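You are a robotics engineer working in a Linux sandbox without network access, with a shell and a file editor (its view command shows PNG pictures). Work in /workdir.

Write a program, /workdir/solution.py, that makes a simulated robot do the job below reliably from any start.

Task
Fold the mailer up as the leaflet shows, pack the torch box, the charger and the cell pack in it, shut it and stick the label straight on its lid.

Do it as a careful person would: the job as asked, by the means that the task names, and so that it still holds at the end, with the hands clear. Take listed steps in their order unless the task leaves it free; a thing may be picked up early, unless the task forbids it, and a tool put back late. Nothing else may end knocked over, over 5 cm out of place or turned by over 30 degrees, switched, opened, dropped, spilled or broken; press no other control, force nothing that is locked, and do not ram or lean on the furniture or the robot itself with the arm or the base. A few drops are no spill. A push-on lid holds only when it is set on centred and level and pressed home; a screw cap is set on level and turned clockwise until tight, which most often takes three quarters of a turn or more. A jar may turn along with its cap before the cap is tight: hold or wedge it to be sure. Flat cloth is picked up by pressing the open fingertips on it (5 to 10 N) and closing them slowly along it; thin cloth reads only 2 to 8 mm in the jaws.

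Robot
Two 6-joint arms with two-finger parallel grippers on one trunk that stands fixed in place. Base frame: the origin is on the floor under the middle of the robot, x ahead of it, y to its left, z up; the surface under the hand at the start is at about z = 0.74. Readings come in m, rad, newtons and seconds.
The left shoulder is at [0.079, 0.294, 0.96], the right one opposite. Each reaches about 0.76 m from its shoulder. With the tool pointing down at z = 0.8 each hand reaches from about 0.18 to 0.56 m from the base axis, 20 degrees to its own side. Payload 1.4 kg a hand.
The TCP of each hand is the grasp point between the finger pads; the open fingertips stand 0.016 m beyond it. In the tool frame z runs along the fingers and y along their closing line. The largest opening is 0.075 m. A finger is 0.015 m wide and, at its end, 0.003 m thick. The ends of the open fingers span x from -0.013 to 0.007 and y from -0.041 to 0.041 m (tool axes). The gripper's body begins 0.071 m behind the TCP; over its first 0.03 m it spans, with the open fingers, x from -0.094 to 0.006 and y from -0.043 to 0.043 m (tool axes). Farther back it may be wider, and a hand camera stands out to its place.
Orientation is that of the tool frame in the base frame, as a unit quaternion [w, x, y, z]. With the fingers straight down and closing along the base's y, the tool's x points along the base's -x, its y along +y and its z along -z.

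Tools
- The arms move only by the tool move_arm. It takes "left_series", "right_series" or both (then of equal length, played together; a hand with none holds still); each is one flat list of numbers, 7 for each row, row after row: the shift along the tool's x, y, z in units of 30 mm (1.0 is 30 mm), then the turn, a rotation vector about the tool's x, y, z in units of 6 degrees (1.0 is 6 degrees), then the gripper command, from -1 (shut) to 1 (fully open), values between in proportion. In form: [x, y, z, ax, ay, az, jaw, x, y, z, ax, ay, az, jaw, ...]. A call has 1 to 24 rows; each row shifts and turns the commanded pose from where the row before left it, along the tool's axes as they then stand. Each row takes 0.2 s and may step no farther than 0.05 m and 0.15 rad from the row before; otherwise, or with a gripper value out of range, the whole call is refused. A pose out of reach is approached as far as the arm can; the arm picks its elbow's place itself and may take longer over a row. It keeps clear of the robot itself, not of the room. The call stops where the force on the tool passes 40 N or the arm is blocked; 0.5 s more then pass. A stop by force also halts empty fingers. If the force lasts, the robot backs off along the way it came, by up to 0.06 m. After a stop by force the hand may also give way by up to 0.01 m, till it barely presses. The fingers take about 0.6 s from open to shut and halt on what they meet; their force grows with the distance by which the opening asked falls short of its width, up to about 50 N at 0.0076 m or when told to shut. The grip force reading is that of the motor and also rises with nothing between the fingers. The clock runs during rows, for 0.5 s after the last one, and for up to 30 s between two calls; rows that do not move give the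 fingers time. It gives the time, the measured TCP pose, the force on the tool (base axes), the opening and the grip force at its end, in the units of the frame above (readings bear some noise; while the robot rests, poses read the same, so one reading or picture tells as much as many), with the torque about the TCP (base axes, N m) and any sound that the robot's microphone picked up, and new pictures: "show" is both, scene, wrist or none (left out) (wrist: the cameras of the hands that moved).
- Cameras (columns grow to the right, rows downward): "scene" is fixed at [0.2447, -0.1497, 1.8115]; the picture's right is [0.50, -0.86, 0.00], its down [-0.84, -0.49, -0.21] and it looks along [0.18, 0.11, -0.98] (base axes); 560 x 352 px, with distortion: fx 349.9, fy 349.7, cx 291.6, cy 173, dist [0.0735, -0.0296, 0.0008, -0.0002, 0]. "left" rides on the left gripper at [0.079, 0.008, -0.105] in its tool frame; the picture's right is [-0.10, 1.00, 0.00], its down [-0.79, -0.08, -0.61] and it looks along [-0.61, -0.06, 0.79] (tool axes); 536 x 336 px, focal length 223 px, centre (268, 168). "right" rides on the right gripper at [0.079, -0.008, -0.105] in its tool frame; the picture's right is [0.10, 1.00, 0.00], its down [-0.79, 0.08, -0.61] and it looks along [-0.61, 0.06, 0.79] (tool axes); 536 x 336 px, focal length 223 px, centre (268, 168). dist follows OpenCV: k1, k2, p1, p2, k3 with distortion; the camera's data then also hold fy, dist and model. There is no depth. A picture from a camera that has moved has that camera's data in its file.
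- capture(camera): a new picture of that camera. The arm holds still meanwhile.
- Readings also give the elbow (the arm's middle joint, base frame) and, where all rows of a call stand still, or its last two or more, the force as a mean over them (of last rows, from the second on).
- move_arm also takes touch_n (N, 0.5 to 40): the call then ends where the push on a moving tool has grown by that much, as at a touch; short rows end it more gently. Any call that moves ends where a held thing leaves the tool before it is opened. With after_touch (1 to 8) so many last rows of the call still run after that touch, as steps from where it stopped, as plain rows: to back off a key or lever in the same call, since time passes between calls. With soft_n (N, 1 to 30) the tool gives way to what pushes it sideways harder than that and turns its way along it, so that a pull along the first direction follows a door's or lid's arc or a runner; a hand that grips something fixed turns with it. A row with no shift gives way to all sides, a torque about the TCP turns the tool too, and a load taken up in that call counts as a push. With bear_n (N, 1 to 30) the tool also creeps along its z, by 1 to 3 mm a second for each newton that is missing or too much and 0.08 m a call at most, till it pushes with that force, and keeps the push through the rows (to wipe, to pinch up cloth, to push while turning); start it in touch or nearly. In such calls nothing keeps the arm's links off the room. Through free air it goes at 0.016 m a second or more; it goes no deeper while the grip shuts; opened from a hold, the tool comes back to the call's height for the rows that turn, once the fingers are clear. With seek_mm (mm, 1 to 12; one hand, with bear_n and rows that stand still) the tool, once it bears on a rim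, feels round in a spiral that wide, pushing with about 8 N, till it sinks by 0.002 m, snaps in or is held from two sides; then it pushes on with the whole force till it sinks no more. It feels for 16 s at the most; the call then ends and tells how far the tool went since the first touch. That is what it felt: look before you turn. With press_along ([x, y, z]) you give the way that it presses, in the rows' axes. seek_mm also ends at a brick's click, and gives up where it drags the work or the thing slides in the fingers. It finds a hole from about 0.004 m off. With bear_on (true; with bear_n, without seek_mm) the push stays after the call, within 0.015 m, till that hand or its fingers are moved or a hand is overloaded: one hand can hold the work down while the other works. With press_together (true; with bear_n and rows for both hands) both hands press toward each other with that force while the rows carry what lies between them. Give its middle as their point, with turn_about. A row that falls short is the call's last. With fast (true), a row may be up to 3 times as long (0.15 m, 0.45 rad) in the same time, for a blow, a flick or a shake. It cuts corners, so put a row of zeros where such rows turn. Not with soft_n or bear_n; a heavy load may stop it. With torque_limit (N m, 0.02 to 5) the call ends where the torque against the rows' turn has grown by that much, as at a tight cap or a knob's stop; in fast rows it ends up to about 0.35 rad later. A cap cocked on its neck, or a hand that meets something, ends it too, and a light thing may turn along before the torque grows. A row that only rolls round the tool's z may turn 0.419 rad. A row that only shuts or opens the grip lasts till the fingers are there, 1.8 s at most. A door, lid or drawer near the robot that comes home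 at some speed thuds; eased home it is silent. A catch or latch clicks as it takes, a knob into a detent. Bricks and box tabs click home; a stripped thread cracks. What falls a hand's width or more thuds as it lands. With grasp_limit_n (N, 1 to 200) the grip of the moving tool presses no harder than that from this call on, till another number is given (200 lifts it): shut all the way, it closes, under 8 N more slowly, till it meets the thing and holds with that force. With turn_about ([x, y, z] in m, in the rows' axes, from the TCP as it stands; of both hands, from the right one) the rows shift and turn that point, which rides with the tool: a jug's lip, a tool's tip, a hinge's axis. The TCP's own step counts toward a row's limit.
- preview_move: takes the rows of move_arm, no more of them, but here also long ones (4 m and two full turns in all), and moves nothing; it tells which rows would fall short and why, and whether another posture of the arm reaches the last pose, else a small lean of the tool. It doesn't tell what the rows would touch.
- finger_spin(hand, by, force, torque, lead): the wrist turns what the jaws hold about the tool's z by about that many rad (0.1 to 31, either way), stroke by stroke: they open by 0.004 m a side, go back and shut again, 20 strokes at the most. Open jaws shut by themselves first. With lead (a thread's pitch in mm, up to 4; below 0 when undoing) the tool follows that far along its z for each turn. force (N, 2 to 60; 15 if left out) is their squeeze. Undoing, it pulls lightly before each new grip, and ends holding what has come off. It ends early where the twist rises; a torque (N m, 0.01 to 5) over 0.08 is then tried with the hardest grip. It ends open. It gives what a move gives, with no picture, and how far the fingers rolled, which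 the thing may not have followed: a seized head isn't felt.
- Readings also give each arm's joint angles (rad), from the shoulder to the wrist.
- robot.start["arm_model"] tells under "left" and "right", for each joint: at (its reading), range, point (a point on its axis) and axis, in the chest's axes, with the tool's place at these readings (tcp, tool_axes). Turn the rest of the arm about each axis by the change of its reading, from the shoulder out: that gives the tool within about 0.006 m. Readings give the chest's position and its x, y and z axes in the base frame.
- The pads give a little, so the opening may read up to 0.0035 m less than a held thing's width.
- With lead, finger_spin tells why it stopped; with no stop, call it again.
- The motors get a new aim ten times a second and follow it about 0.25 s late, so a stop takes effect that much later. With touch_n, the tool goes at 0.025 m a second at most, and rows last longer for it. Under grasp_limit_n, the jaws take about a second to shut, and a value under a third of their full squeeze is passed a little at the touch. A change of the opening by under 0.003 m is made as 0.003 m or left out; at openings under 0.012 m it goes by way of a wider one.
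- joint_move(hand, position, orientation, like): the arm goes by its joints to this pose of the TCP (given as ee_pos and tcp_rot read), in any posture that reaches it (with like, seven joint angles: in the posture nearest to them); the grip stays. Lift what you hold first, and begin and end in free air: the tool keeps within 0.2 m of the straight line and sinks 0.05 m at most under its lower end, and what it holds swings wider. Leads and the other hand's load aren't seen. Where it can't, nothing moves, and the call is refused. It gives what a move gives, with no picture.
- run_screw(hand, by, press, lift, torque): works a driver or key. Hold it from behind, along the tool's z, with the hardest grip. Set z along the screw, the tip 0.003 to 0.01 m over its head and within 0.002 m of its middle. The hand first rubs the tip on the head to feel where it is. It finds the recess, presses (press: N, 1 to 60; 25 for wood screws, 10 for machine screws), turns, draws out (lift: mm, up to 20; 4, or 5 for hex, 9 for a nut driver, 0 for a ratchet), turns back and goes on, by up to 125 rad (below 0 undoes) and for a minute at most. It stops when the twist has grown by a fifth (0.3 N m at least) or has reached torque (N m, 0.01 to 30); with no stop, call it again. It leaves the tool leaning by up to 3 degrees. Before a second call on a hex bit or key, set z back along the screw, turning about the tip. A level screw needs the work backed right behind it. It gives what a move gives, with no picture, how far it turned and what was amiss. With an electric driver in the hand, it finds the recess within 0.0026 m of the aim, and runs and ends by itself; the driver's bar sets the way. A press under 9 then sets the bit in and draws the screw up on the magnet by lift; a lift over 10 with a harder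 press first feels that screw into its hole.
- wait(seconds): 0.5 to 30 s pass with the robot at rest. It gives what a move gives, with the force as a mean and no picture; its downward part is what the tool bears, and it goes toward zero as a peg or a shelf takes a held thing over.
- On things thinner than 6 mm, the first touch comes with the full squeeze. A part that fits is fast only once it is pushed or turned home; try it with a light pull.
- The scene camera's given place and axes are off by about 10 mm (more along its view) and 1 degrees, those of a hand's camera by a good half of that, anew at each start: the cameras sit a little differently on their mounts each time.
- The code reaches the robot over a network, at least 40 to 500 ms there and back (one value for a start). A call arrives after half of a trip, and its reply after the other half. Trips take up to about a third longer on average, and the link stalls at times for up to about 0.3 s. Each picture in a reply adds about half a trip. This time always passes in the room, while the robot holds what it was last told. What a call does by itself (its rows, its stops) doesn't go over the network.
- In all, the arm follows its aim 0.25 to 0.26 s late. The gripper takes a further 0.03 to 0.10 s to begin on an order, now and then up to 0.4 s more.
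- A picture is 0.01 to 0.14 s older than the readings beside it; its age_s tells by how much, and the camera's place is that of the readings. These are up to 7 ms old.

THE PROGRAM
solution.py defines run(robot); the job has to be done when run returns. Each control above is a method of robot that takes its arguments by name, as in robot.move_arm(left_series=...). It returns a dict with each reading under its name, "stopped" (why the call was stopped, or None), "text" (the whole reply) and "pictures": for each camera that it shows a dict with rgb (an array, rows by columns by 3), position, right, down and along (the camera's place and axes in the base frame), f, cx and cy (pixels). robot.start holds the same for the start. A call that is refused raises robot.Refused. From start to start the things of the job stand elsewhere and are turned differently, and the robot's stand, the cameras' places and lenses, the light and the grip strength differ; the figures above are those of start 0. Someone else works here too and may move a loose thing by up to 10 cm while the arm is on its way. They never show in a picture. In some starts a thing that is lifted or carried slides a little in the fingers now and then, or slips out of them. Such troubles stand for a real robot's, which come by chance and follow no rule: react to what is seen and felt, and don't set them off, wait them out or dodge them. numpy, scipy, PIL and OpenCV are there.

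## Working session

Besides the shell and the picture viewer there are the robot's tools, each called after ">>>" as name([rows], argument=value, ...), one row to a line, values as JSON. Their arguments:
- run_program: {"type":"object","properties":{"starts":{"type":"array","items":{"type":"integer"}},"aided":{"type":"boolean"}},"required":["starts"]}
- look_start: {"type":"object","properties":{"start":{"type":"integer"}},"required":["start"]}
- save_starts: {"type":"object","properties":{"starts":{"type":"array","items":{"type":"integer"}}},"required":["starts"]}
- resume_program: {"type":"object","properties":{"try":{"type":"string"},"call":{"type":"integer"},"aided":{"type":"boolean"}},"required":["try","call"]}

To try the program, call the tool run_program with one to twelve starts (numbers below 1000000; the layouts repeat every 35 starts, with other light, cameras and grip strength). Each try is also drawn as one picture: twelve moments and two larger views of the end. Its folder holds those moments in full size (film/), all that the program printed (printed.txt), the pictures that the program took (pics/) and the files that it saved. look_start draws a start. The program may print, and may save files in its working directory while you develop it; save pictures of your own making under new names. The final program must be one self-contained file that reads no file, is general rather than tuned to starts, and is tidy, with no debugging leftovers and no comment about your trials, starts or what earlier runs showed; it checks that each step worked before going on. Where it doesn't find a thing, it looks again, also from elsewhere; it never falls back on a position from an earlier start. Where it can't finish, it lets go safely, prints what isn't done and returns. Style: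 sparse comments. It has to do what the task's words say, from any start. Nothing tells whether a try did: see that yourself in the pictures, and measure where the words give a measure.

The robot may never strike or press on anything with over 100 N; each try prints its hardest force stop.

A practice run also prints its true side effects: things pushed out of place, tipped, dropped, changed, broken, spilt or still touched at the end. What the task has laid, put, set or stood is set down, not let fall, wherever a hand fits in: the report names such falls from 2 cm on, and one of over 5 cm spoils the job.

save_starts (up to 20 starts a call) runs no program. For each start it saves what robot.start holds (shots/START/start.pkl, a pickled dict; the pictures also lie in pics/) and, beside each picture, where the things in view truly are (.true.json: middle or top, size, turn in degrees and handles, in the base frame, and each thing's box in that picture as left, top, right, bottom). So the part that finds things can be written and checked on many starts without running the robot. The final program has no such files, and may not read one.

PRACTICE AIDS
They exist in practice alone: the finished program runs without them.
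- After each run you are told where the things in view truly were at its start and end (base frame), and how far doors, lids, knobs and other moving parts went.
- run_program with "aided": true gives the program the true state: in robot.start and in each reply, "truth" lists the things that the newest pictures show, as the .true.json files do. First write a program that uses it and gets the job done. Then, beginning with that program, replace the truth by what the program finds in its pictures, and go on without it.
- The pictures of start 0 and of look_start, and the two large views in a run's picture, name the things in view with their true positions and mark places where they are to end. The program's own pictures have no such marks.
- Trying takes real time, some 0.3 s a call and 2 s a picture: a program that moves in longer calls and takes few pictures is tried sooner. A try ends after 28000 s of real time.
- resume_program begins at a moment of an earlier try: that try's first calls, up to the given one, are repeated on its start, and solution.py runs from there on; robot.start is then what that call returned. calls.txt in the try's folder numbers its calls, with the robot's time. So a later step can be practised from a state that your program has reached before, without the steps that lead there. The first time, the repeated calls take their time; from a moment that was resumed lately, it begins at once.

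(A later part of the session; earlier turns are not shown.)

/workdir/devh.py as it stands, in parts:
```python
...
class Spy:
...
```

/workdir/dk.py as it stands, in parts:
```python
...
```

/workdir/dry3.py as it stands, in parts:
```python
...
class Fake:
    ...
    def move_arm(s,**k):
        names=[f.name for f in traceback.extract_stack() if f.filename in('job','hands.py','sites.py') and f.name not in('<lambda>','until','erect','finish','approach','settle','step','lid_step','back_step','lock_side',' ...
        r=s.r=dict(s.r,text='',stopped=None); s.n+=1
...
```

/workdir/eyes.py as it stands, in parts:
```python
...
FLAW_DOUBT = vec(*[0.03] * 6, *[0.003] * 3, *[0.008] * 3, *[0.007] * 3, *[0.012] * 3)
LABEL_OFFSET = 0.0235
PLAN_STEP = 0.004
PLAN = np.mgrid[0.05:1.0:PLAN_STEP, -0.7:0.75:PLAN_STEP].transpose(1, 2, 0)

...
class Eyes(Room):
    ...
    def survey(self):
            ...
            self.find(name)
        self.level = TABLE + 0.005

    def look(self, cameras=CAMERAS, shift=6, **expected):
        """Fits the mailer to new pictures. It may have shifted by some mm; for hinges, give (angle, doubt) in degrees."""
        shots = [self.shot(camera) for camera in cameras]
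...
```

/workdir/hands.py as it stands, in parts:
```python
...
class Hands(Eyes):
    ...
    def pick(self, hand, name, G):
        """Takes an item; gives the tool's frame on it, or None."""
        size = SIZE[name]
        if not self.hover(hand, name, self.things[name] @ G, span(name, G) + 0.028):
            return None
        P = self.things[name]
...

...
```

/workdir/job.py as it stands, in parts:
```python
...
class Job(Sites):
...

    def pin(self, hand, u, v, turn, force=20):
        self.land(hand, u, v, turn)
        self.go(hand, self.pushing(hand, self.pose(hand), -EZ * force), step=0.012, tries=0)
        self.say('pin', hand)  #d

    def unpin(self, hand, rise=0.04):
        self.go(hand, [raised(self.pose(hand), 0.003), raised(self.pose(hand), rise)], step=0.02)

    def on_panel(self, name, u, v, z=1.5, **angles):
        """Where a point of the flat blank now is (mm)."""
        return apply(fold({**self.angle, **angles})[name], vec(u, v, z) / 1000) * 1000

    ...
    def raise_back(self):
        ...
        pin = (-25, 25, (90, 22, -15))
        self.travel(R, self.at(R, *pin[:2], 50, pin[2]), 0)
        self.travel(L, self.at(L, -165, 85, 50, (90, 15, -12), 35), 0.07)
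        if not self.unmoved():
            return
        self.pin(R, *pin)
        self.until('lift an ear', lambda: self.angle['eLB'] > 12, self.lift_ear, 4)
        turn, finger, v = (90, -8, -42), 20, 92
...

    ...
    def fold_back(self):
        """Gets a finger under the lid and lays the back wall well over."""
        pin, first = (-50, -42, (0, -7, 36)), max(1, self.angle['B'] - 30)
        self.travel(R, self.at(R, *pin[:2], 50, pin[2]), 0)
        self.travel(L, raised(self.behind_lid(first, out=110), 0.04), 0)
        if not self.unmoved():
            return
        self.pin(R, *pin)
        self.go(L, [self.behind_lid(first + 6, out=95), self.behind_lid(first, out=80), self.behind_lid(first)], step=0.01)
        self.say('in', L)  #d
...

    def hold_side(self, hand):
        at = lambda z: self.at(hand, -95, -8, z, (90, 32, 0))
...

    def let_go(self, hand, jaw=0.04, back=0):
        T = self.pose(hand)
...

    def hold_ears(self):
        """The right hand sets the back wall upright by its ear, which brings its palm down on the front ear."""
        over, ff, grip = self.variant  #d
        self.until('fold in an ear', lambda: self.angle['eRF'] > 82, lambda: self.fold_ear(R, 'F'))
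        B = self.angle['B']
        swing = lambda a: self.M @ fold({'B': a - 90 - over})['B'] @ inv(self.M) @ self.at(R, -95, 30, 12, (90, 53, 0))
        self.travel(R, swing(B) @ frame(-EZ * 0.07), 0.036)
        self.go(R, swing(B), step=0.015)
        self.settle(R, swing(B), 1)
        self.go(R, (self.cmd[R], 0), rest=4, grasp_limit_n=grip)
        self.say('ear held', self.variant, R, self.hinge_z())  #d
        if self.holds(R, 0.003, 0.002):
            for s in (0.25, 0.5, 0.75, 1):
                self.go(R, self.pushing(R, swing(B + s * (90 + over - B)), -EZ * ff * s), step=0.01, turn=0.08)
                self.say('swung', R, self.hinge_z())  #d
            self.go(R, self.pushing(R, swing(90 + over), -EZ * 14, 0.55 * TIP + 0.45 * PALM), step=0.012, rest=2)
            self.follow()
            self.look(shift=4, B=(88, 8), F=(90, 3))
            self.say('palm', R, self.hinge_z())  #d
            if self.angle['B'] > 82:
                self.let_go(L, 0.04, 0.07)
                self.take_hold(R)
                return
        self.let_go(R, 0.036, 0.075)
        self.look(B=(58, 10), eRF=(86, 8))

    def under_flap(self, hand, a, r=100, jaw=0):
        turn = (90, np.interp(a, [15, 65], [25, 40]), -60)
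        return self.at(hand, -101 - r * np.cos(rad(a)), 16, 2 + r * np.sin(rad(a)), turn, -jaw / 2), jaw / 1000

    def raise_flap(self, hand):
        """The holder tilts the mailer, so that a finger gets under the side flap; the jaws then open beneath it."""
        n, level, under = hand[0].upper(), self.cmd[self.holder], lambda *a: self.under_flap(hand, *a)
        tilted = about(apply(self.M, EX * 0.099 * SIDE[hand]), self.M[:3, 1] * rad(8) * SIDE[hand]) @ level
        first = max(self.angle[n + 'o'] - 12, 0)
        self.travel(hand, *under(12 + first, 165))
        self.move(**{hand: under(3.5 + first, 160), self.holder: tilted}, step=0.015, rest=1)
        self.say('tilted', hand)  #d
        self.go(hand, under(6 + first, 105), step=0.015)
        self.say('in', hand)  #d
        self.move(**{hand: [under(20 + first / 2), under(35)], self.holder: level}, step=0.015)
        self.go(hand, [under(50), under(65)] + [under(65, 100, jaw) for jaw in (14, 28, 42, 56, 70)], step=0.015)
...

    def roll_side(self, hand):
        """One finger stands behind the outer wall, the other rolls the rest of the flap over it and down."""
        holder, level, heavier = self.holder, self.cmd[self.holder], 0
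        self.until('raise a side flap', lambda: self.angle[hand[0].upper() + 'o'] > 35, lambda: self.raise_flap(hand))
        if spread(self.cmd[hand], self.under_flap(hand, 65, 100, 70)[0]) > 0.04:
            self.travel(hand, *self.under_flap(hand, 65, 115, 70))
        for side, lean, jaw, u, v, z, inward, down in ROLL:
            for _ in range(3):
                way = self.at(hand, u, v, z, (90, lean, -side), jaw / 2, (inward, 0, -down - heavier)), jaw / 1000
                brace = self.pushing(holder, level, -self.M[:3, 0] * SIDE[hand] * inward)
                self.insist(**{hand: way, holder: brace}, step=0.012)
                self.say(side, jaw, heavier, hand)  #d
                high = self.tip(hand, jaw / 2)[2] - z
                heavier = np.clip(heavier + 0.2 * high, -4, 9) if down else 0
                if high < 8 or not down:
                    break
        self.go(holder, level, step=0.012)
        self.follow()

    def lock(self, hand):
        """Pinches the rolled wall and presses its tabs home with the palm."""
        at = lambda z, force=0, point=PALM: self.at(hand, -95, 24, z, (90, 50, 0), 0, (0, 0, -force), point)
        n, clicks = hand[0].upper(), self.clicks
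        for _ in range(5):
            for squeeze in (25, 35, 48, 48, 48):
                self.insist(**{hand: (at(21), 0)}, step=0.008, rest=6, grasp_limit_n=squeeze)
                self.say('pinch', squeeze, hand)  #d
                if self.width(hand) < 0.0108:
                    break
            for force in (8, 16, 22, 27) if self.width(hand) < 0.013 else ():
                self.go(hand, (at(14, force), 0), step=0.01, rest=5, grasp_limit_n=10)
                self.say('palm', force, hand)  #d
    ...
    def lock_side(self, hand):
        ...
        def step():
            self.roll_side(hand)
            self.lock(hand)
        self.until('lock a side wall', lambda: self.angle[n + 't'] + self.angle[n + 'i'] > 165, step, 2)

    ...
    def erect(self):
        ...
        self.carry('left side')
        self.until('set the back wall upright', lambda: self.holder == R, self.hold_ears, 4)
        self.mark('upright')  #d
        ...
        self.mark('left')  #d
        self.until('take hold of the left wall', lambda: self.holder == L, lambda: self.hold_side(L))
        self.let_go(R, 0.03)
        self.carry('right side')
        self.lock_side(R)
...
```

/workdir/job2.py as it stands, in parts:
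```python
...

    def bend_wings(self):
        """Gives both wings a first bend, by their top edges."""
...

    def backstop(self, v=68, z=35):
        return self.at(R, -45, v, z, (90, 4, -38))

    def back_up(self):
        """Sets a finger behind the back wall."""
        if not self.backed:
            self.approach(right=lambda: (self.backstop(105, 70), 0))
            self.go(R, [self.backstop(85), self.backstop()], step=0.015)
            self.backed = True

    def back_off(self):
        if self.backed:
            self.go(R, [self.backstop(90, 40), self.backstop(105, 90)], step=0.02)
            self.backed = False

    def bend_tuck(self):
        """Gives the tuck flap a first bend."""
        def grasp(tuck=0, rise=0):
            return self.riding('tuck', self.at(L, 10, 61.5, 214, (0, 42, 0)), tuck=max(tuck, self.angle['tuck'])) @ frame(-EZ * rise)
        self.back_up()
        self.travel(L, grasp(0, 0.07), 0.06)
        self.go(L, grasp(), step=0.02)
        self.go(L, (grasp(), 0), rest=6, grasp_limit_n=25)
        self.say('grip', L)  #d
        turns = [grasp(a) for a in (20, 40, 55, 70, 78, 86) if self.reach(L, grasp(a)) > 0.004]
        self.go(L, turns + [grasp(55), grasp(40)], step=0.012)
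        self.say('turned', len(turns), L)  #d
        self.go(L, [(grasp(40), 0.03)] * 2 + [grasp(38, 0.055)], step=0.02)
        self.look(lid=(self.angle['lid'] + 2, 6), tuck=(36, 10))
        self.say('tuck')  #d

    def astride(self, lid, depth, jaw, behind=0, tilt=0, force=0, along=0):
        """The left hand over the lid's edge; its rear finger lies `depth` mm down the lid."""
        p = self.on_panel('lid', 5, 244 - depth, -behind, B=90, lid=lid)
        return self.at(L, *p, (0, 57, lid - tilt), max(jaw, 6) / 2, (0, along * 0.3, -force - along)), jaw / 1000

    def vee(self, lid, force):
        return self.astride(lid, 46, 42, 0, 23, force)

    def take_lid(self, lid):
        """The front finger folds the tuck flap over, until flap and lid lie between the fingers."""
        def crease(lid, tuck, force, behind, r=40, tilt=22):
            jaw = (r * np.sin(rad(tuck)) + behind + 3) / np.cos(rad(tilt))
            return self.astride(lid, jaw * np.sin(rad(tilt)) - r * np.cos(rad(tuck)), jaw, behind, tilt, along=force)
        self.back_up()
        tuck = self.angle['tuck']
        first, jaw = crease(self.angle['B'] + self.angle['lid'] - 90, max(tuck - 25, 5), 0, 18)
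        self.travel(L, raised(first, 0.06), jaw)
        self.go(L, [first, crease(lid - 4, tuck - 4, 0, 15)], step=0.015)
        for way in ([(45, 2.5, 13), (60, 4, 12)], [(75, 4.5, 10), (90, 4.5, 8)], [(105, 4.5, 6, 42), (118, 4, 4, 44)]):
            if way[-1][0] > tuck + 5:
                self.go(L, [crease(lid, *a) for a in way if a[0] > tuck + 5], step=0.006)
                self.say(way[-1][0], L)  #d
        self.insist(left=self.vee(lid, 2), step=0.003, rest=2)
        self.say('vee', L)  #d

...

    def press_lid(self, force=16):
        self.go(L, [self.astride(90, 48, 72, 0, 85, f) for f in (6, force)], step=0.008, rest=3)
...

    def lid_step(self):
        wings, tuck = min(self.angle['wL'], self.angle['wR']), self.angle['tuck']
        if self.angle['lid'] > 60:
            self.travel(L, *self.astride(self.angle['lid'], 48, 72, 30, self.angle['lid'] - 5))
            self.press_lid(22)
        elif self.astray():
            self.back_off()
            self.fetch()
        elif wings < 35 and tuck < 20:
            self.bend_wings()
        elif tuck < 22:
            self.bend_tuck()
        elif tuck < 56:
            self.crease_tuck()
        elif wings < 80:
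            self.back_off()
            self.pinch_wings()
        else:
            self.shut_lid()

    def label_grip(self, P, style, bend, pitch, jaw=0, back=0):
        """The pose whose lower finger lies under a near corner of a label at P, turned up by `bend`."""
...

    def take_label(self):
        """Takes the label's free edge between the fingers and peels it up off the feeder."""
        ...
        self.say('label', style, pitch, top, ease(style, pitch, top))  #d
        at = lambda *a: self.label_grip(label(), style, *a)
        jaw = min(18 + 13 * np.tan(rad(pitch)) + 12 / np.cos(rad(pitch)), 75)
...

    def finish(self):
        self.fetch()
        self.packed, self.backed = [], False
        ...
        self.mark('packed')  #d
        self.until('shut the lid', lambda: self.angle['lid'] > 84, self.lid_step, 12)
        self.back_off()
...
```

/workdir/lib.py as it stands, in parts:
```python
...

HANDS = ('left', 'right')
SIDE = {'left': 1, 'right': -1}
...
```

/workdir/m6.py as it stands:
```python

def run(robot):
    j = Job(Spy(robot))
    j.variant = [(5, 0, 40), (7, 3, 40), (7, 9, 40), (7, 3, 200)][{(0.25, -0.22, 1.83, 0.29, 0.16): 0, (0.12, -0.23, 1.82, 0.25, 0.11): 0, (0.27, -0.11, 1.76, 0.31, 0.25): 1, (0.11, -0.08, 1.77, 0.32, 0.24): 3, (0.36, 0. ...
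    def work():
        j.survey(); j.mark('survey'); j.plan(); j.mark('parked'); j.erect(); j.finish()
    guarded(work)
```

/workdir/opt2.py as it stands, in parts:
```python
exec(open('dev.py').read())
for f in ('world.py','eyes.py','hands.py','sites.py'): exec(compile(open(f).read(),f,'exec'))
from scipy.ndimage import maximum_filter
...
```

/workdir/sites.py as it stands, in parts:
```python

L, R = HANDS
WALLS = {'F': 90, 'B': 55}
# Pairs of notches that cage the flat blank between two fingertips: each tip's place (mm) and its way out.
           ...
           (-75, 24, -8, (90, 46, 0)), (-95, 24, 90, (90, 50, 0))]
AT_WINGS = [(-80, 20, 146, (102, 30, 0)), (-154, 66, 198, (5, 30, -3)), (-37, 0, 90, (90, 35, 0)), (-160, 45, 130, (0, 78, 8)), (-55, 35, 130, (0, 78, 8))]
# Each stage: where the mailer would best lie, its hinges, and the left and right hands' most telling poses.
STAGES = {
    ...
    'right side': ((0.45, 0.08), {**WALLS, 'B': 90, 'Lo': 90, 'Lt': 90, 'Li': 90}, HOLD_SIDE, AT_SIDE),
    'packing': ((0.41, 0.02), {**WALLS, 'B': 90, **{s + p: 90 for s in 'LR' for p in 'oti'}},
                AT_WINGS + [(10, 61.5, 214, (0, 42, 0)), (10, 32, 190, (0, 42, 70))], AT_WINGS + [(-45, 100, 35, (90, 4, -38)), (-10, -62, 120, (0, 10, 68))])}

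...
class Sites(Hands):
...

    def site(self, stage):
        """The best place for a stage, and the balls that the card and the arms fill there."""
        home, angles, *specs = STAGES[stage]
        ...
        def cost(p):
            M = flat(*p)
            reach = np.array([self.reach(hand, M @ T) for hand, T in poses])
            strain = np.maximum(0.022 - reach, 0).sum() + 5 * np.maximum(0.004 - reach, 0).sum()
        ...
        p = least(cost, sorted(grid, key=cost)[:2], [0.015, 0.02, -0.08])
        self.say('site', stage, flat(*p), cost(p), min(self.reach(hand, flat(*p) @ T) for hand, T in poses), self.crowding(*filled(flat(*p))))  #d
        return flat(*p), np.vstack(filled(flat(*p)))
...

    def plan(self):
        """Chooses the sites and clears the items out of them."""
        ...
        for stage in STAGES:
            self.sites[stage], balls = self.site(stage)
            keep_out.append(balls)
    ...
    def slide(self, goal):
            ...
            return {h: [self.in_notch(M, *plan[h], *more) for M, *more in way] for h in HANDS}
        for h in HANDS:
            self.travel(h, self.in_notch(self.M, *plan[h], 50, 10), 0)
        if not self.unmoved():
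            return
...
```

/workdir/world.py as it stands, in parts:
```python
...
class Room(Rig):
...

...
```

```bash
cd /workdir && python - <<'E'
import re
def sub(f,a,b,n=1):
    s=open(f).read(); assert s.count(a)>=1,(f,a); open(f,'w').write(s.replace(a,b) if n==0 else s.replace(a,b,n))
def between(f,a,b,new):
    s=open(f).read(); i=s.index(a); k=s.index(b,i); open(f,'w').write(s[:i]+new+s[k:])

# pin
between('job.py','    def pin(','    def unpin(','''    def pin(self, hand, u, v, turn, force=20):
        """Presses the blank on the table with a fingertip; true if it bears."""
        self.land(hand, u, v, turn)
        self.go(hand, self.pushing(hand, self.pose(hand), -EZ * force), step=0.012, tries=0)
        self.say('pin', hand)  #d
        if spread(self.cmd[hand], self.pose(hand)) < 0.015:
            self.unpin(hand)
            return False
        return True

''')
sub('job.py','''        self.travel(R, self.at(R, *pin[:2], 50, pin[2]), 0)
        self.travel(L, self.at(L, -165, 85, 50, (90, 15, -12), 35), 0.07)
        if not self.unmoved():
            return
        self.pin(R, *pin)
''','''        self.travel_both((self.at(L, -165, 85, 50, (90, 15, -12), 35), 0.07), (self.at(R, *pin[:2], 50, pin[2]), 0))
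        if not (self.unmoved() and self.pin(R, *pin)):
            return
''')
sub('job.py','''        pin, first = (-50, -42, (0, -7, 36)), max(1, self.angle['B'] - 30)
        self.travel(R, self.at(R, *pin[:2], 50, pin[2]), 0)
        self.travel(L, raised(self.behind_lid(first, out=110), 0.04), 0)
        if not self.unmoved():
            return
        self.pin(R, *pin)
''','''        turn, first = (0, -7, 36), max(1, self.angle['B'] - 30)
        v = next((v for v in (-42, -36, -30) if self.reach(R, forcing(R, self.at(R, -50, v, 0, turn), -EZ * 20, TIP)) > 0.004), -24)
        self.travel_both((raised(self.behind_lid(first, out=110), 0.04), 0), (self.at(R, -50, v, 50, turn), 0))
        if not (self.unmoved() and self.pin(R, -50, v, turn)):
            return
''')
between('job.py','    def hold_side(','    def let_go(','''    def hold_side(self, hand, v=-8, z=25, lean=32):
        at = lambda z: self.at(hand, -95, v, z, (90, lean, 0))
        self.travel(hand, at(95), 0.034)
        if self.holder or self.unmoved():
            self.go(hand, at(z), step=0.02)
            self.go(hand, (at(z), 0), rest=6, grasp_limit_n=30)
            self.say('hold', hand)  #d
            if self.holds(hand, 0.0095, 0.004):
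                self.take_hold(hand)
            else:
                self.let_go(hand, 0.034)
                self.look()

    def steady(self, hand, *grip):
        """Makes this hand the one that holds the box, by its side wall."""
        before = self.holder
        self.until('take hold of a side wall', lambda: self.holder == hand, lambda: self.hold_side(hand, *grip))
        if before == OTHER[hand]:
            self.let_go(before, 0.03)

    def bracing(self, level, force):
        """The holder's command against a push on the box (N, in the mailer's frame)."""
        return self.pushing(self.holder, level, -self.M[:3, :3] @ force)

''')
between('job.py','    def hold_ears(','    def under_flap(','''    def hold_ears(self):
        """The right hand sets the back wall upright by its ear, which brings its palm down on the front ear."""
        def swing(a, lean):
            return self.M @ fold({'B': a - 96})['B'] @ inv(self.M) @ self.at(R, -95, 30, 12, (90, 53 + lean, 0))
        self.until('fold in an ear', lambda: self.angle['eRF'] > 82, lambda: self.fold_ear(R, 'F'))
        B = self.angle['B']
        lean = next((a for a in (0, 10, 20) if all(self.reach(R, swing(B, a) @ frame(-EZ * d)) > 0.004 for d in (0, 0.07))), 30)
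        self.travel(R, swing(B, lean) @ frame(-EZ * 0.07), 0.036)
        self.go(R, swing(B, lean), step=0.015)
        self.settle(R, swing(B, lean), 1)
        self.go(R, (self.cmd[R], 0), rest=4, grasp_limit_n=40)
        self.say('ear held', lean, R, self.hinge_z())  #d
        if self.holds(R, 0.003, 0.002):
            way = [self.pushing(R, swing(B + s * (96 - 1.5 * lean - B), lean), -EZ * 3 * s) for s in (0.25, 0.5, 0.75, 1)]
            self.go(R, way, step=0.008, turn=0.07)
            self.say('swung', R, self.hinge_z())  #d
            if not lean:
                self.go(R, self.pushing(R, swing(96, 0), -EZ * 14, 0.55 * TIP + 0.45 * PALM), step=0.012, rest=2)
                self.follow()
                self.look(shift=4, B=(88, 8), F=(90, 3))
                self.say('palm', R, self.hinge_z())  #d
                if self.angle['B'] > 82:
                    self.let_go(L, 0.04, 0.07)
                    self.take_hold(R)
                    return
        self.let_go(R, 0.036, 0.075)
        self.follow()
        self.look(B=(58, 12), eRF=(86, 8))

    def ease_wing(self, hand):
        """Pushes a wing back, out of the side flap's way."""
        def at(angle):
            a = rad(angle)
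            return self.at(hand, *self.on_panel('lid', -87 - 41 * np.cos(max(a, 0)), 195, 41 * np.sin(a) + 6), (90, 55, 0))
        name = 'w' + hand[0].upper()
        first = min(self.angle[name], 70) + 35
        self.travel(hand, frame(-self.M[:3, 1] * 0.02) @ at(first), 0)
        self.go(hand, [at(a) for a in np.linspace(first, -48, 5)] + [at(40)], step=0.012)
        self.angle.update({name: 0, 'lid': self.angle['lid'] - 6})
        self.say('eased', hand)  #d

''')
sub('job.py',"first = max(self.angle[n + 'o'] - 12, 0)","first = np.clip(self.angle[n + 'o'] - 12, 0, 50)")
sub('job.py',"[under(20 + first / 2), under(35)]","[under(20 + 0.6 * first), under(35 + 0.3 * first)]")
between('job.py','    def roll_side(','    def lock(','''    def roll_side(self, hand):
        """One finger stands behind the outer wall, the other rolls the rest of the flap over it and down; true if it went down."""
        n, holder, level, heavier = hand[0].upper(), self.holder, self.cmd[self.holder], 0
        if hand == L or self.angle['w' + n] > 7:
            self.ease_wing(hand)
        self.raise_flap(hand)
        if self.angle[n + 'o'] < 35:
            return False
        for k, (side, lean, jaw, u, v, z, inward, down) in enumerate(ROLL):
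            for _ in range(3):
                way = self.at(hand, u, v, z, (90, lean, -side), jaw / 2, (inward, 0, -down - heavier)), jaw / 1000
                self.insist(**{hand: way, holder: self.bracing(level, EX * SIDE[hand] * inward)}, step=0.012)
                self.say(side, jaw, heavier, hand)  #d
                got = self.tip(hand, jaw / 2)
                heavier = np.clip(heavier + 0.2 * (got[2] - z), -4, 9) if down else 0
                if got[2] < z + 8 or not down:
                    break
            caught = k == 1 and self.tip(hand)[0] < -104
            if caught:
                break
        self.go(holder, level, step=0.012)
        rolled = not caught and got[2] < z + 16
        if not rolled:
            self.go(hand, [self.pose(hand), self.under_flap(hand, 75, 120, 70), self.under_flap(hand, 60, 170, 70)], step=0.015)
        self.follow()
        if not rolled:
            self.look(**{n + 'o': (55, 20), n + 't': (15, 20), n + 'i': (10, 20), 'w' + n: (20, 15)})
            self.say('not rolled', caught)  #d
        return rolled

''')
sub('job.py',"""            for force in (8, 16, 22, 27) if self.width(hand) < 0.013 else ():""","""            if self.width(hand) < 0.004:
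                break
            for force in (8, 16, 22, 27) if self.width(hand) < 0.013 else ():""")
sub('job.py',"""            self.roll_side(hand)
            self.lock(hand)
        self.until('lock a side wall', lambda: self.angle[n + 't'] + self.angle[n + 'i'] > 165, step, 2)""","""            if self.roll_side(hand):
                self.lock(hand)
        self.until('lock a side wall', lambda: self.angle[n + 't'] + self.angle[n + 'i'] > 165, step, 4)""")
sub('job.py',"""        self.until('take hold of the left wall', lambda: self.holder == L, lambda: self.hold_side(L))
        self.let_go(R, 0.03)
""","""        self.steady(L)
""")
sub('job.py',"self.hold_ears, 4)","self.hold_ears, 5)")
sub('world.py','''    def travel(self, hand''','''    def travel_both(self, left, right):
        """Each is a pose and an opening."""
        if gap(body(L, *left), body(R, self.pose(R))) < 0.07:
            self.travel(R, aside(R), exact=False)
        self.travel(L, *left)
        self.travel(R, *right)

    def travel(self, hand''')
sub('sites.py','L, R = HANDS\n','')
sub('lib.py',"HANDS = ('left', 'right')","HANDS = L, R = 'left', 'right'")
sub('sites.py','''        for h in HANDS:
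            self.travel(h, self.in_notch(self.M, *plan[h], 50, 10), 0)
''','''        self.travel_both(*[(self.in_notch(self.M, *plan[h], 50, 10), 0) for h in HANDS])
''')
sub('eyes.py','''        self.level = TABLE + 0.005
''','''        self.level = TABLE + 0.005
        for hand in (R, L):
            self.stand_off(hand)
''')
sub('hands.py','''        size = SIZE[name]
        if not self.hover''','''        size = SIZE[name]
        self.stand_off(OTHER[hand])
        if not self.hover''')

between('job2.py','    def bend_wings(','    def backstop(','''    def bend_wing(self, hand):
        """Gives a wing a first bend, by its top edge."""
        name = 'w' + hand[0].upper()

        def pose(wing=0, rise=0):
            return self.riding(name, self.at(hand, -124, 61.5, 146, (0, 30, 0)), **{name: max(wing, self.angle[name])}) @ frame(-EZ * rise)
        self.travel(hand, pose(0, 0.06), 0.05)
        self.look(**{n: (self.angle[n], 6) for n in ('lid', name)})
        self.go(hand, [pose(0, 0.05), pose()], step=0.02)
        self.go(hand, (pose(), 0), rest=6, grasp_limit_n=25)
        self.say('grip', hand)  #d
        if not self.holds(hand, 0.003, 0.002):
            self.let_go(hand, 0.05, 0.06)
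            self.look(**{n: (self.angle[n], 12) for n in ('lid', name)})
            return
        self.go(hand, [pose(w) for w in (30, 50, 70, 85, 102, 80, 55) if self.reach(hand, pose(w)) > 0.003], step=0.012)
        self.say('bent', hand)  #d
        self.go(hand, [(pose(*a), 0.025) for a in ((55,), (54,), (53,), (52, 0.06))], step=0.02)
        self.follow()
        self.look(lid=(self.angle['lid'], 6), **{name: (47, 10)})
        self.say('wing')  #d

    def pinch_wing(self, hand):
        """Sweeps a wing in from the side and pinches it against the lid, so that it stays square to it."""
        def pose(wing, r, behind, force=0, jaw=None):
            jaw = r * np.sin(rad(wing)) + behind + 3 if jaw is None else jaw
            p = self.on_panel('lid', -92 - r * np.cos(rad(wing)), 195, -behind)
            return self.at(hand, *p, (0, 57, self.angle['B'] + self.angle['lid'] - 90), max(jaw, 6) / 2, (force, 0, 0)), jaw / 1000

        def sweep(*way, **options):
            brace = [self.bracing(level, EX * SIDE[hand] * 0.6 * a[3]) for a in way]
            self.insist(**{hand: [pose(*a) for a in way], self.holder: brace}, **options)
            self.say(way[-1][0], hand)  #d
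        level = self.cmd[self.holder]
        self.travel(hand, *pose(12, 75, 10))
        sweep((25, 38, 10, 0), (50, 36, 10, 1), (70, 38, 9, 3), step=0.008)
        sweep((90, 42, 8, 4), (115, 44, 5, 4), step=0.008)
        sweep((135, 44, 2, 3), step=0.008)
        sweep((150, 40, 0, 2), (165, 37, 0, 1), (175, 36, 0, 0, 0), step=0.002, rest=4, grasp_limit_n=30)
        self.insist(**{hand: [pose(*a) for a in ((160, 38, 2), (135, 44, 6), (100, 42, 9), (70, 45, 10), (35, 80, 12))]}, step=0.008)
        self.follow()
        self.look(lid=(self.angle['lid'], 6), **{'w' + hand[0].upper(): (88, 8)})
        self.say('wing')  #d

''')
between('job2.py','    def back_up(','    def back_off(','''    def back_up(self):
        """Sets a finger behind the back wall."""
        if not self.backed:
            self.travel(R, self.backstop(105, 70), 0)
            self.go(R, [self.backstop(85), self.backstop()], step=0.015)
            self.backed = True

''')
between('job2.py','    def bend_tuck(','    def press_lid(','''    def bend_tuck(self):
        """Bends the tuck flap forward by its edge, and the lid back under it."""
        def grasp(turn=0, lid=None, rise=0):
            lid = self.angle['lid'] if lid is None else lid + 90 - self.angle['B']
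            G = self.at(L, 0, 61.5, 214, (0, 42, 0))
            return self.riding('tuck', G, lid=lid, tuck=max(turn - lid, self.angle['tuck'])) @ frame(-EZ * rise)
        self.travel(L, grasp(-90, rise=0.07), 0.06)
        self.go(L, grasp(-90), step=0.02)
        self.go(L, (grasp(-90), 0), rest=6, grasp_limit_n=35)
        self.say('grip', L)  #d
        if not self.holds(L, 0.003, 0.002):
            self.let_go(L, 0.06, 0.07)
            self.look(**{n: (self.angle[n], 12) for n in ('lid', 'tuck')})
            return
        level, way = self.cmd[R], [(20, -6, 1), (40, -13, 2), (55, -20, 3), (68, -26, 3.5), (77, -30, 3.5), (85, -32, 3.5)]
        way = [(self.pushing(L, grasp(*a), self.M[:3, 1] * force), force) for *a, force in way if self.reach(L, grasp(*a)) > 0.004]
        self.insist(left=[T for T, _ in way], right=[self.bracing(level, EY * 0.6 * force) for _, force in way], step=0.012)
        self.say('turned', len(way), L)  #d
        self.insist(left=[grasp(66, -15), grasp(62, 2)], right=level, step=0.012)
        self.go(L, [(grasp(62, 2), 0.03)] * 2 + [grasp(60, 2, 0.055)], step=0.02)
        self.follow()
        self.look(lid=(0, 8), tuck=(58, 10))
        self.say('tuck')  #d

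    def astride(self, lid, depth, jaw, behind=0, tilt=0, force=0, along=0):
        """The left hand over the lid's edge; its rear finger lies `depth` mm down the lid."""
        p = self.on_panel('lid', 6, 244 - depth, -behind, B=90, lid=lid)
        return self.at(L, *p, (0, 59, lid - tilt), max(jaw, 6) / 2, (0, along * 0.3, -force - along)), jaw / 1000

    def vee(self, lid, force):
        return self.astride(lid, 45, 50, 0, 28, force)

    def take_lid(self):
        """The front finger folds the tuck flap over, until flap and lid lie between the fingers."""
        def crease(share, tuck, force, behind, r=39):
            tilt = np.interp(tuck, [40, 85, 110], [8, 22, 26])
            jaw = (r * np.sin(rad(tuck)) + behind + 3) / np.cos(rad(tilt))
            depth = jaw * np.sin(rad(tilt)) - r * np.cos(rad(tuck))
            return self.astride(lid + share * (10 - lid), depth, jaw, behind, tilt, along=force)
        lid, tuck = self.angle['B'] + self.angle['lid'] - 90, min(self.angle['tuck'], 75)
        first, jaw = crease(0, tuck - 25, 0, 18)
        self.travel(L, raised(first, 0.03), jaw)
        self.go(L, [first, crease(0, tuck + 2, 1, 16)], step=0.012)
        self.say('landed', L)  #d
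        for way in ([(0.4, 80, 3.5, 12), (0.7, 92, 4.5, 8)], [(1, 102, 4.5, 6, 42), (1, 110, 4, 4, 44)]):
            self.go(L, [crease(*a) for a in way], step=0.006)
            self.say(way[-1][1], L)  #d
        self.insist(left=self.vee(10, 3), step=0.003, rest=2)
        self.follow()
        self.look(lid=(10, 6), tuck=(116, 12))
        self.say('vee', L)  #d

    def shut_lid(self):
        """Holds lid and tuck flap between the fingers, and brings them down into the box."""
        self.take_lid()
        if self.angle['tuck'] < 100:
            self.insist(left=[self.vee(10, 0), self.astride(4, 30, 70, 10, 22), self.astride(0, -70, 70, 15, 10)], step=0.015)
            self.look(lid=(0, 8), tuck=(58, 15))
            return
        self.let_go(R, 0.026)
        self.back_up()
        self.say('backed', R)  #d
        for way in ([(20, 3), (28, 4), (40, 4)], [(54, 4), (68, 5)]):
            self.insist(left=[self.vee(*a) for a in way], step=0.01)
            self.say('lowered', way[-1][0], L)  #d
        for jaw, tilt in ((52, 39), (54, 50), (60, 60), (72, 66)):
            self.insist(left=self.astride(71, 48, jaw, 0, tilt, 6), step=0.006)
        self.say('tilted', L)  #d
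        self.press_lid()

''')
between('job2.py','    def lid_step(','    def label_grip(','''    def lid_step(self):
        if self.angle['lid'] > 60:
            self.travel(L, *self.astride(self.angle['lid'], 48, 72, 30, self.angle['lid'] - 5))
            return self.press_lid(22)
        hand = R if self.angle['wR'] < 80 else L
        wing = self.angle['w' + hand[0].upper()]
        self.back_off()
        self.steady(OTHER[hand], -27, 40, 47)
        self.carry('packing')
        if wing < 32:
            self.bend_wing(hand)
        elif wing < 80:
            self.pinch_wing(hand)
        elif self.angle['tuck'] < 48:
            self.bend_tuck()
        else:
            self.shut_lid()

''')
sub('job2.py',"self.lid_step, 12)","self.lid_step, 14)")
open('m6.py','w').write('''
def run(robot):
    j = Job(Spy(robot))
    def work():
        j.survey(); j.mark('survey'); j.plan(); j.mark('parked'); j.erect(); j.finish()
    guarded(work)
''')
E
grep -n "\bL\b\|\bR\b" lib.py card.py see.py world.py eyes.py hands.py | grep -v "def \|#" | grep -E "R ?=|R, |for R| R\b" | head -30
```

```text
lib.py:6:HANDS = L, R = 'left', 'right'
lib.py:36:    T[:3, :3], T[:3, 3] = R, p
lib.py:53:    R = rot(turn)
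lib.py:54:    return frame(point - R @ point, R)
lib.py:102:    R = A @ rot(EY * (a + q[3]))
lib.py:103:    centre = pitch + R[:, 0] * WRIST
lib.py:104:    R = R @ rot(EZ * q[4]) @ rot(EX * q[5]) @ TOOL0
lib.py:105:    return elbow, pitch, centre, frame(centre + R @ HAND, R)
lib.py:114:    R = T[:3, :3]
lib.py:115:    w = T[:3, 3] - R @ HAND - shoulder(hand)
lib.py:117:    M = rot(-EZ * az) @ R @ TOOL0.T
world.py:78:        if gap(body(L, *left), body(R, self.pose(R))) < 0.07:
world.py:79:            self.travel(R, aside(R), exact=False)
world.py:81:        self.travel(R, *right)
eyes.py:213:        for hand in (R, L):
hands.py:14:    return [frame(vec(0, 0, 0.005) - R @ TIP + R[:, 0] * [1, 1, 0] * 0.004, R) for R in turns]
hands.py:34:        p, R, tip, push = vec(u, v, z) / 1000, ori(*turn), TIP + EY * finger / 1000, vec(*push)
hands.py:36:            p, R, tip, push = FLIP_U @ p, FLIP_U @ R @ FLIP_Y, FLIP_Y @ tip, FLIP_U @ push
hands.py:37:        T = self.M @ frame(p - R @ tip, R)
hands.py:144:            return frame(self.things[name][:3, 3] + inward * (way + 0.005) + EZ * (SIZE[name][2] + z) - R @ TIP, R)
hands.py:145:        R = max(offers, key=lambda R: min(self.fits(hand, [on(R), on(R, 0, 0.04)], 0, name), 0.025))
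hands.py:148:            self.go(hand, [(on(R, 0, 0.03), 0), on(R, 0, 0.012)], step=0.012)
hands.py:149:            self.go(hand, [on(R)] + [forcing(hand, on(R, s), -EZ * 4 + inward * 2 * (s > 0), TIP) for s in (0, way)], step=0.008)
```

```bash
cd /workdir && cat > lidp.py <<'E'
# records the poses of some steps, and tells which ones bind
exec(open('dk.py').read())
def spec(h,T):
    p=apply(T,TIP)*1000; Q=T[:3,:3]
    if h==R: p=FLIP_U@p; Q=FLIP_U@Q@FLIP_Y
    a,s,l=Rot.from_matrix(Q@DOWN).as_euler('ZXY',degrees=True)
    return '(%.0f, %.0f, %.0f, (%.0f, %.0f, %.0f))'%(*p,a,-l,s)
REC=[]
def trace(work,M,angle):
    j.M=M; j.angle=dict(angle); play=Rig.play
    def spy(s,paths,*a,**k):
        names=[f.name for f in traceback.extract_stack() if f.filename in('job','hands.py','sites.py','world.py')]
        free='travel' in names
        for h,p in paths.items():
            for T,jaw in (p[-1:] if free else p):
                if spread(T,aside(h))>.01: REC.append(([n for n in names if n not in('<lambda>','until','go','move','insist','travel','lid_step','sweep','steady')][0],h,inv(s.M)@T,jaw))
        if len(paths)==2 or 1:
            n=len(next(iter(paths.values())))
            for i in range(n):
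                B=[]
                for h in HANDS:
                    T,jaw=paths[h][i] if h in paths else (s.cmd[h],s.jaw[h]); B.append(body(h,T,jaw))
                key=[n for n in names if n not in('<lambda>','until','go','move','insist','lid_step','sweep','steady')][0]
                GAP[key]=min(GAP.get(key,9),gap(*B))
        return play(s,paths,*a,**k)
    Rig.play=spy
    try: work()
    finally: Rig.play=play
GAP={}
def binding(xs,ys,yaws):
    cnt=collections.Counter(); rec=REC[::2]
    for yaw in yaws:
        print('yaw',yaw)
        for x in xs:
            row=[]
            for y in ys:
                M=flat(x,y,rad(yaw)); r=[j.reach(h,M@T) for _,h,T,_ in rec]; k=int(np.argmin(r)); row.append('%4.0f'%(r[k]*1000))
                if r[k]<.02: cnt[(rec[k][0],rec[k][1][0],spec(*rec[k][1:3]))]+=1
            print('%.2f'%x,*row)
    for k,v in cnt.most_common(14): print(v,k)
if __name__=='__main__':
    for h in HANDS: j.stand_off(h)
    j.things={'leaflet':flat(1,0,0)}; M=flat(.41,.02,rad(-90)); j.sites={'packing':M}; j.backed=False
    trace(lambda:j.until('x',lambda:j.angle['lid']>84,j.lid_step,14),M,BOX)
    print({k:round(v*1000) for k,v in GAP.items()},len(REC))
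    binding((.37,.39,.41,.43,.45),(-.06,-.02,.02,.06,.1,.14,.18),(-100,-90,-80))
E
python lidp.py
```

```text
{'hold_side': 42, 'bend_wing': 59, 'pinch_wing': 104, 'let_go': 42, 'bend_tuck': 6, 'shut_lid': 41} 436
yaw -100
0.37  -22  -22  -22  -22  -22  -47  -68
0.39   -2   -2   -2   -2  -19  -48  -81
0.41  -18  -21   -5   -8  -35  -70 -129
0.43  -37  -23  -35  -51  -74 -113 -129
0.45  -57  -44  -46  -76  -94 -113 -125
yaw -90
0.37   -7   -7   -7   -7   -7  -17  -44
0.39   13   13   13   13   13  -12  -38
0.41   17   31   33   33   19  -12  -33
0.43  -12   12   22   12  -12  -22  -44
0.45  -21  -12    1  -12  -26  -44  -67
yaw -80
0.37  -11  -11  -11  -11  -11  -12  -32
0.39    9    9    9    9  -12  -29  -53
0.41    3   10   -5  -14  -30  -50  -73
0.43  -17  -13  -23  -36  -53  -72  -94
0.45  -59  -46  -46  -59  -75  -94 -115
32 ('shut_lid', 'r', '(-45, 105, 70, (90, 4, -38))')
19 ('bend_tuck', 'r', '(-98, -38, 32, (89, 45, 1))')
15 ('bend_tuck', 'l', '(-35, 62, 253, (-0, 42, 0))')
11 ('pinch_wing', 'l', '(-158, 45, 135, (-0, 57, 0))')
8 ('pinch_wing', 'l', '(-158, 59, 135, (-0, 57, 0))')
7 ('let_go', 'l', '(-95, -27, 40, (90, 47, 0))')
3 ('pinch_wing', 'r', '(-150, 59, 135, (-0, 57, 0))')
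2 ('shut_lid', 'l', '(6, 60, 244, (-0, 59, -8))')
2 ('let_go', 'l', '(-95, -27, 65, (90, 47, 0))')
1 ('bend_wing', 'l', '(-149, 62, 189, (-0, 30, 0))')
1 ('bend_wing', 'r', '(-149, 62, 189, (-0, 30, 0))')
```

```bash
cd /workdir && python - <<'E'
def sub(f,a,b,n=1):
    s=open(f).read(); assert s.count(a)>=1,(f,a); open(f,'w').write(s.replace(a,b) if n==0 else s.replace(a,b,n))
sub('job2.py','''    def backstop(self, v=68, z=35):
        return self.at(R, -45, v, z, (90, 4, -38))''','''    def backstop(self, u=-45, v=68, z=35):
        return self.at(R, u, v, z, (90, 4 + (v - 68) / 2, -38))''')
sub('job2.py','''self.travel(R, self.backstop(105, 70), 0)
            self.go(R, [self.backstop(85), self.backstop()], step=0.015)''','''self.travel(R, self.backstop(-75, 90, 45), 0)
            self.go(R, [self.backstop(v=78), self.backstop()], step=0.015)''')
sub('job2.py','[self.backstop(90, 40), self.backstop(105, 90)]','[self.backstop(v=82), self.backstop(-90, 90, 70)]')
sub('job2.py','G = self.at(L, 0, 61.5, 214, (0, 42, 0))','G = self.at(L, -10, 61.5, 214, (0, 47, 0))')
sub('job2.py','grasp(-90, rise=0.07), 0.06','grasp(-90, rise=0.055), 0.06')
sub('job2.py','*pose(12, 75, 10))','*pose(14, 62, 10))')
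sub('job2.py','(35, 80, 12))]','(35, 66, 12))]')
E
python lidp.py
```

```text
{'hold_side': 42, 'bend_wing': 59, 'pinch_wing': 104, 'let_go': 42, 'bend_tuck': 25, 'shut_lid': 42} 426
yaw -100
0.37  -22  -22  -22  -22  -22  -39  -62
0.39   -2   -2   -2   -2  -11  -38  -69
0.41    3   15   17    7  -24  -57  -98
0.43  -27  -12  -17  -30  -61 -101 -125
0.45  -39  -36  -46  -55  -89 -108 -121
yaw -90
0.37   -7   -7   -7  -16  -26  -32  -35
0.39   13   13    7   -4  -13  -18  -30
0.41   33   29   17    7   -1   -5  -25
0.43   23   36   27   18   11    3  -32
0.45    3   15   23   22    9  -12  -51
yaw -80
0.37  -11  -11  -11  -24  -37  -46  -50
0.39    9    9    1  -12  -23  -31  -34
0.41    7   17   11   -1  -11  -18  -34
0.43  -13   -8  -10  -27  -18  -34  -54
0.45  -55  -46  -36  -26  -38  -54  -73
26 ('bend_tuck', 'l', '(-20, 104, 174, (8, 52, 86))')
17 ('bend_wing', 'r', '(-149, 62, 189, (-0, 30, 0))')
14 ('bend_tuck', 'r', '(-98, -38, 32, (89, 45, 1))')
11 ('pinch_wing', 'l', '(-146, 59, 135, (-0, 57, 0))')
9 ('pinch_wing', 'l', '(-146, 49, 135, (-0, 57, 0))')
5 ('shut_lid', 'l', '(6, 60, 234, (-0, 59, -8))')
5 ('bend_wing', 'l', '(-149, 62, 189, (-0, 30, 0))')
4 ('bend_tuck', 'l', '(-37, 62, 239, (-0, 47, 0))')
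3 ('let_go', 'l', '(-95, -27, 40, (90, 47, 0))')
2 ('let_go', 'l', '(-95, -27, 65, (90, 47, 0))')
2 ('pinch_wing', 'r', '(-146, 59, 135, (-0, 57, 0))')
```

```bash
cd /workdir && python - <<'E'
def sub(f,a,b,n=1):
    s=open(f).read(); assert s.count(a)>=1,(f,a); open(f,'w').write(s.replace(a,b) if n==0 else s.replace(a,b,n))
def between(f,a,b,new):
    s=open(f).read(); i=s.index(a); k=s.index(b,i); open(f,'w').write(s[:i]+new+s[k:])
between('sites.py','AT_WINGS =','# Each stage','''AT_WINGS = [(-80, 20, 146, (102, 30, 0)), (-149, 62, 189, (0, 30, 0)), (-146, 54, 135, (0, 57, 0)), (-97, -34, 36, (90, 46, 0)), (-37, 0, 110, (90, 35, 0))]
AT_LID = [(-37, 62, 239, (0, 47, 0)), (-19, 104, 176, (6, 51, 80)), (6, 60, 234, (0, 59, -8)), (40, 34, 90, (90, 5, -28))]
''')
sub('sites.py',"AT_WINGS + [(10, 61.5, 214, (0, 42, 0)), (10, 32, 190, (0, 42, 70))], AT_WINGS + [(-45, 100, 35, (90, 4, -38)), (-10, -62, 120, (0, 10, 68))])}",
 "AT_WINGS + AT_LID, AT_WINGS + [(-45, 70, 35, (90, 4, -38)), (-10, -62, 120, (0, 10, 68))])}")
sub('sites.py',"'packing': ((0.41, 0.02)","'packing': ((0.42, 0.01)")
sub('sites.py','''    def site(self, stage):
        """The best place for a stage, and the balls that the card and the arms fill there."""''','''    def site(self, stage, margin=lambda M: 1):
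        """The best place for a stage, and the balls that the card and the arms fill there; `margin` is one more to be kept."""''')
sub('sites.py',"reach = np.array([self.reach(hand, M @ T) for hand, T in poses])","reach = np.array([self.reach(hand, M @ T) for hand, T in poses] + [margin(M)])")
sub('sites.py',"min(self.reach(hand, flat(*p) @ T) for hand, T in poses), self.crowding(*filled(flat(*p))))","min(self.reach(hand, flat(*p) @ T) for hand, T in poses), self.crowding(*filled(flat(*p))), margin(flat(*p)))")
sub('sites.py',"    def plan(self):","    def plan(self, last_margin):")
sub('sites.py',"self.sites[stage], balls = self.site(stage)","self.sites[stage], balls = self.site(stage, last_margin) if stage == 'packing' else self.site(stage)")
between('job2.py','    def take_label(',"        at = lambda *a: self.label_grip(label()",'''    def label_ways(self):
        """For each style of grip: the margin with which it takes the label, its pitch, and how far it can turn the label up."""
        P = self.things['feeder'] @ LABEL_ON_FEEDER

        def ease(style, pitch, top):
            way = [(-14, pitch, 45, 70), (-14, pitch, 45), (pitch, pitch, 0), (top, top, 0), (top, top, 0, 50)]
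            margin = min(0.03, *(self.reach(R, self.label_grip(P, style, *a)[0]) for a in way))
            return margin - 1e-4 * (abs(style[1] - 10) + abs(pitch - 35) + 4 * (88 - top) + 10 * style[0] + 10)
        styles = [(corner, lean) for corner in (-1, 1) for lean in range(-20, 35, 10)]
        return {s: max((ease(s, p, t), p, t) for p in (25, 35, 45, 55, 65, 72) for t in (88, 80, 72)) for s in styles}

    def label_margins(self, ways):
        """A function that tells each style's margin for a place of the box."""
        poses = {s: [inv(self.M) @ self.laying(s, *a) for a in ((22, 40), (2, 6, 30))] for s in sorted(ways, key=ways.get)[-7:]}
        return lambda M: {s: min(ways[s][0], *(self.reach(R, M @ T) for T in some)) + 0.1 * ways[s][0] for s, some in poses.items()}

    def take_label(self):
        """Takes the label's free edge between the fingers and peels it up off the feeder."""
        label = lambda: self.things['feeder'] @ LABEL_ON_FEEDER
        self.find('feeder')
        ways = self.label_ways()
        margins = self.label_margins(ways)(self.M)
        style = max(margins, key=margins.get)
        _, pitch, top = ways[style]
        self.say('label', style, pitch, top, margins[style])  #d
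''')
sub('job2.py','''    def finish(self):
''','''    def prepare(self):
        margins = self.label_margins(self.label_ways())
        self.plan(lambda M: max(margins(M).values()))

    def finish(self):
''')
sub('eyes.py','LABEL_OFFSET = 0.0235\n','LABEL_OFFSET = 0.0235\nLABEL_ON_FEEDER = frame([0, -LABEL_OFFSET, 0.075])\n')
sub('m6.py','j.plan()','j.prepare()'); sub('dry3.py','j.plan()','j.prepare()')
E
cat > tp3.py <<'E'
exec(open('dry3.py').read().split("if __name__=='__main__'")[0])
for i in map(int,sys.argv[1:]):
    k=setup(i); j=Dry(Fake(k.robot.start)); j.robot.j=j
    for a in 'foot things M angle wall level bare'.split(): setattr(j,a,getattr(k,a))
    j.say=lambda *a,**k: print(i,j.foot,fmt(a[2]),'r%.0f c%.0f l%.0f'%(a[4]*1000,a[5]*1000,a[6]*1000),end=' | ')
    m=j.label_margins(j.label_ways()); j.site('packing',lambda M:max(m(M).values()))
E
(python tp3.py $(seq 0 17) > /tmp/a.txt & python tp3.py $(seq 18 34) > /tmp/b.txt; wait); cat /tmp/a.txt /tmp/b.txt
```

```text
0 0.75 (420 10 -90) r42 c0 l29 | 1 0.75 (420 10 -90) r42 c0 l31 | 2 0.7000000000000001 (427 40 -87) r38 c0 l33 | 3 0.7000000000000001 (423 34 -88) r44 c0 l33 | 4 0.7000000000000001 (419 22 -89) r41 c0 l33 | 5 0.7000000000000001 (418 22 -90) r40 c0 l33 | 6 0.75 (427 -2 -84) r27 c0 l22 | 7 0.8 (420 10 -90) r42 c0 l26 | 8 0.7000000000000001 (421 8 -89) r43 c0 l22 | 9 0.7000000000000001 (427 69 -86) r23 c0 l33 | 10 0.7000000000000001 (420 10 -90) r42 c0 l32 | 11 0.7000000000000001 (420 10 -90) r42 c0 l26 | 12 0.75 (420 10 -90) r42 c0 l11 | 13 0.75 (420 10 -90) r42 c0 l26 | 14 0.75 (420 10 -90) r42 c0 l32 | 15 0.75 (420 10 -90) r42 c0 l33 | 16 0.75 (420 10 -90) r42 c0 l33 | 17 0.75 (420 10 -90) r42 c0 l32 | 18 0.8 (420 10 -90) r42 c0 l26 | 19 0.75 (420 10 -90) r42 c0 l31 | 20 0.8 (420 10 -90) r42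 c0 l26 | 21 0.75 (430 -2 -84) r25 c0 l22 | 22 0.75 (420 10 -90) r42 c0 l29 | 23 0.8 (420 10 -90) r42 c0 l32 | 24 0.75 (420 10 -90) r42 c0 l32 | 25 0.75 (420 10 -90) r42 c0 l32 | 26 0.75 (420 10 -90) r42 c0 l33 | 27 0.8 (415 48 -87) r37 c0 l26 | 28 0.65 (416 29 -89) r38 c0 l33 | 29 0.7000000000000001 (420 10 -90) r42 c0 l32 | 30 0.75 (406 124 -85) r22 c0 l27 | 31 0.65 (412 38 -92) r35 c0 l28 | 32 0.75 (401 72 -87) r23 c0 l32 | 33 0.8 (420 10 -90) r42 c0 l28 | 34 0.75 (416 46 -89) r38 c0 l33 | 
```

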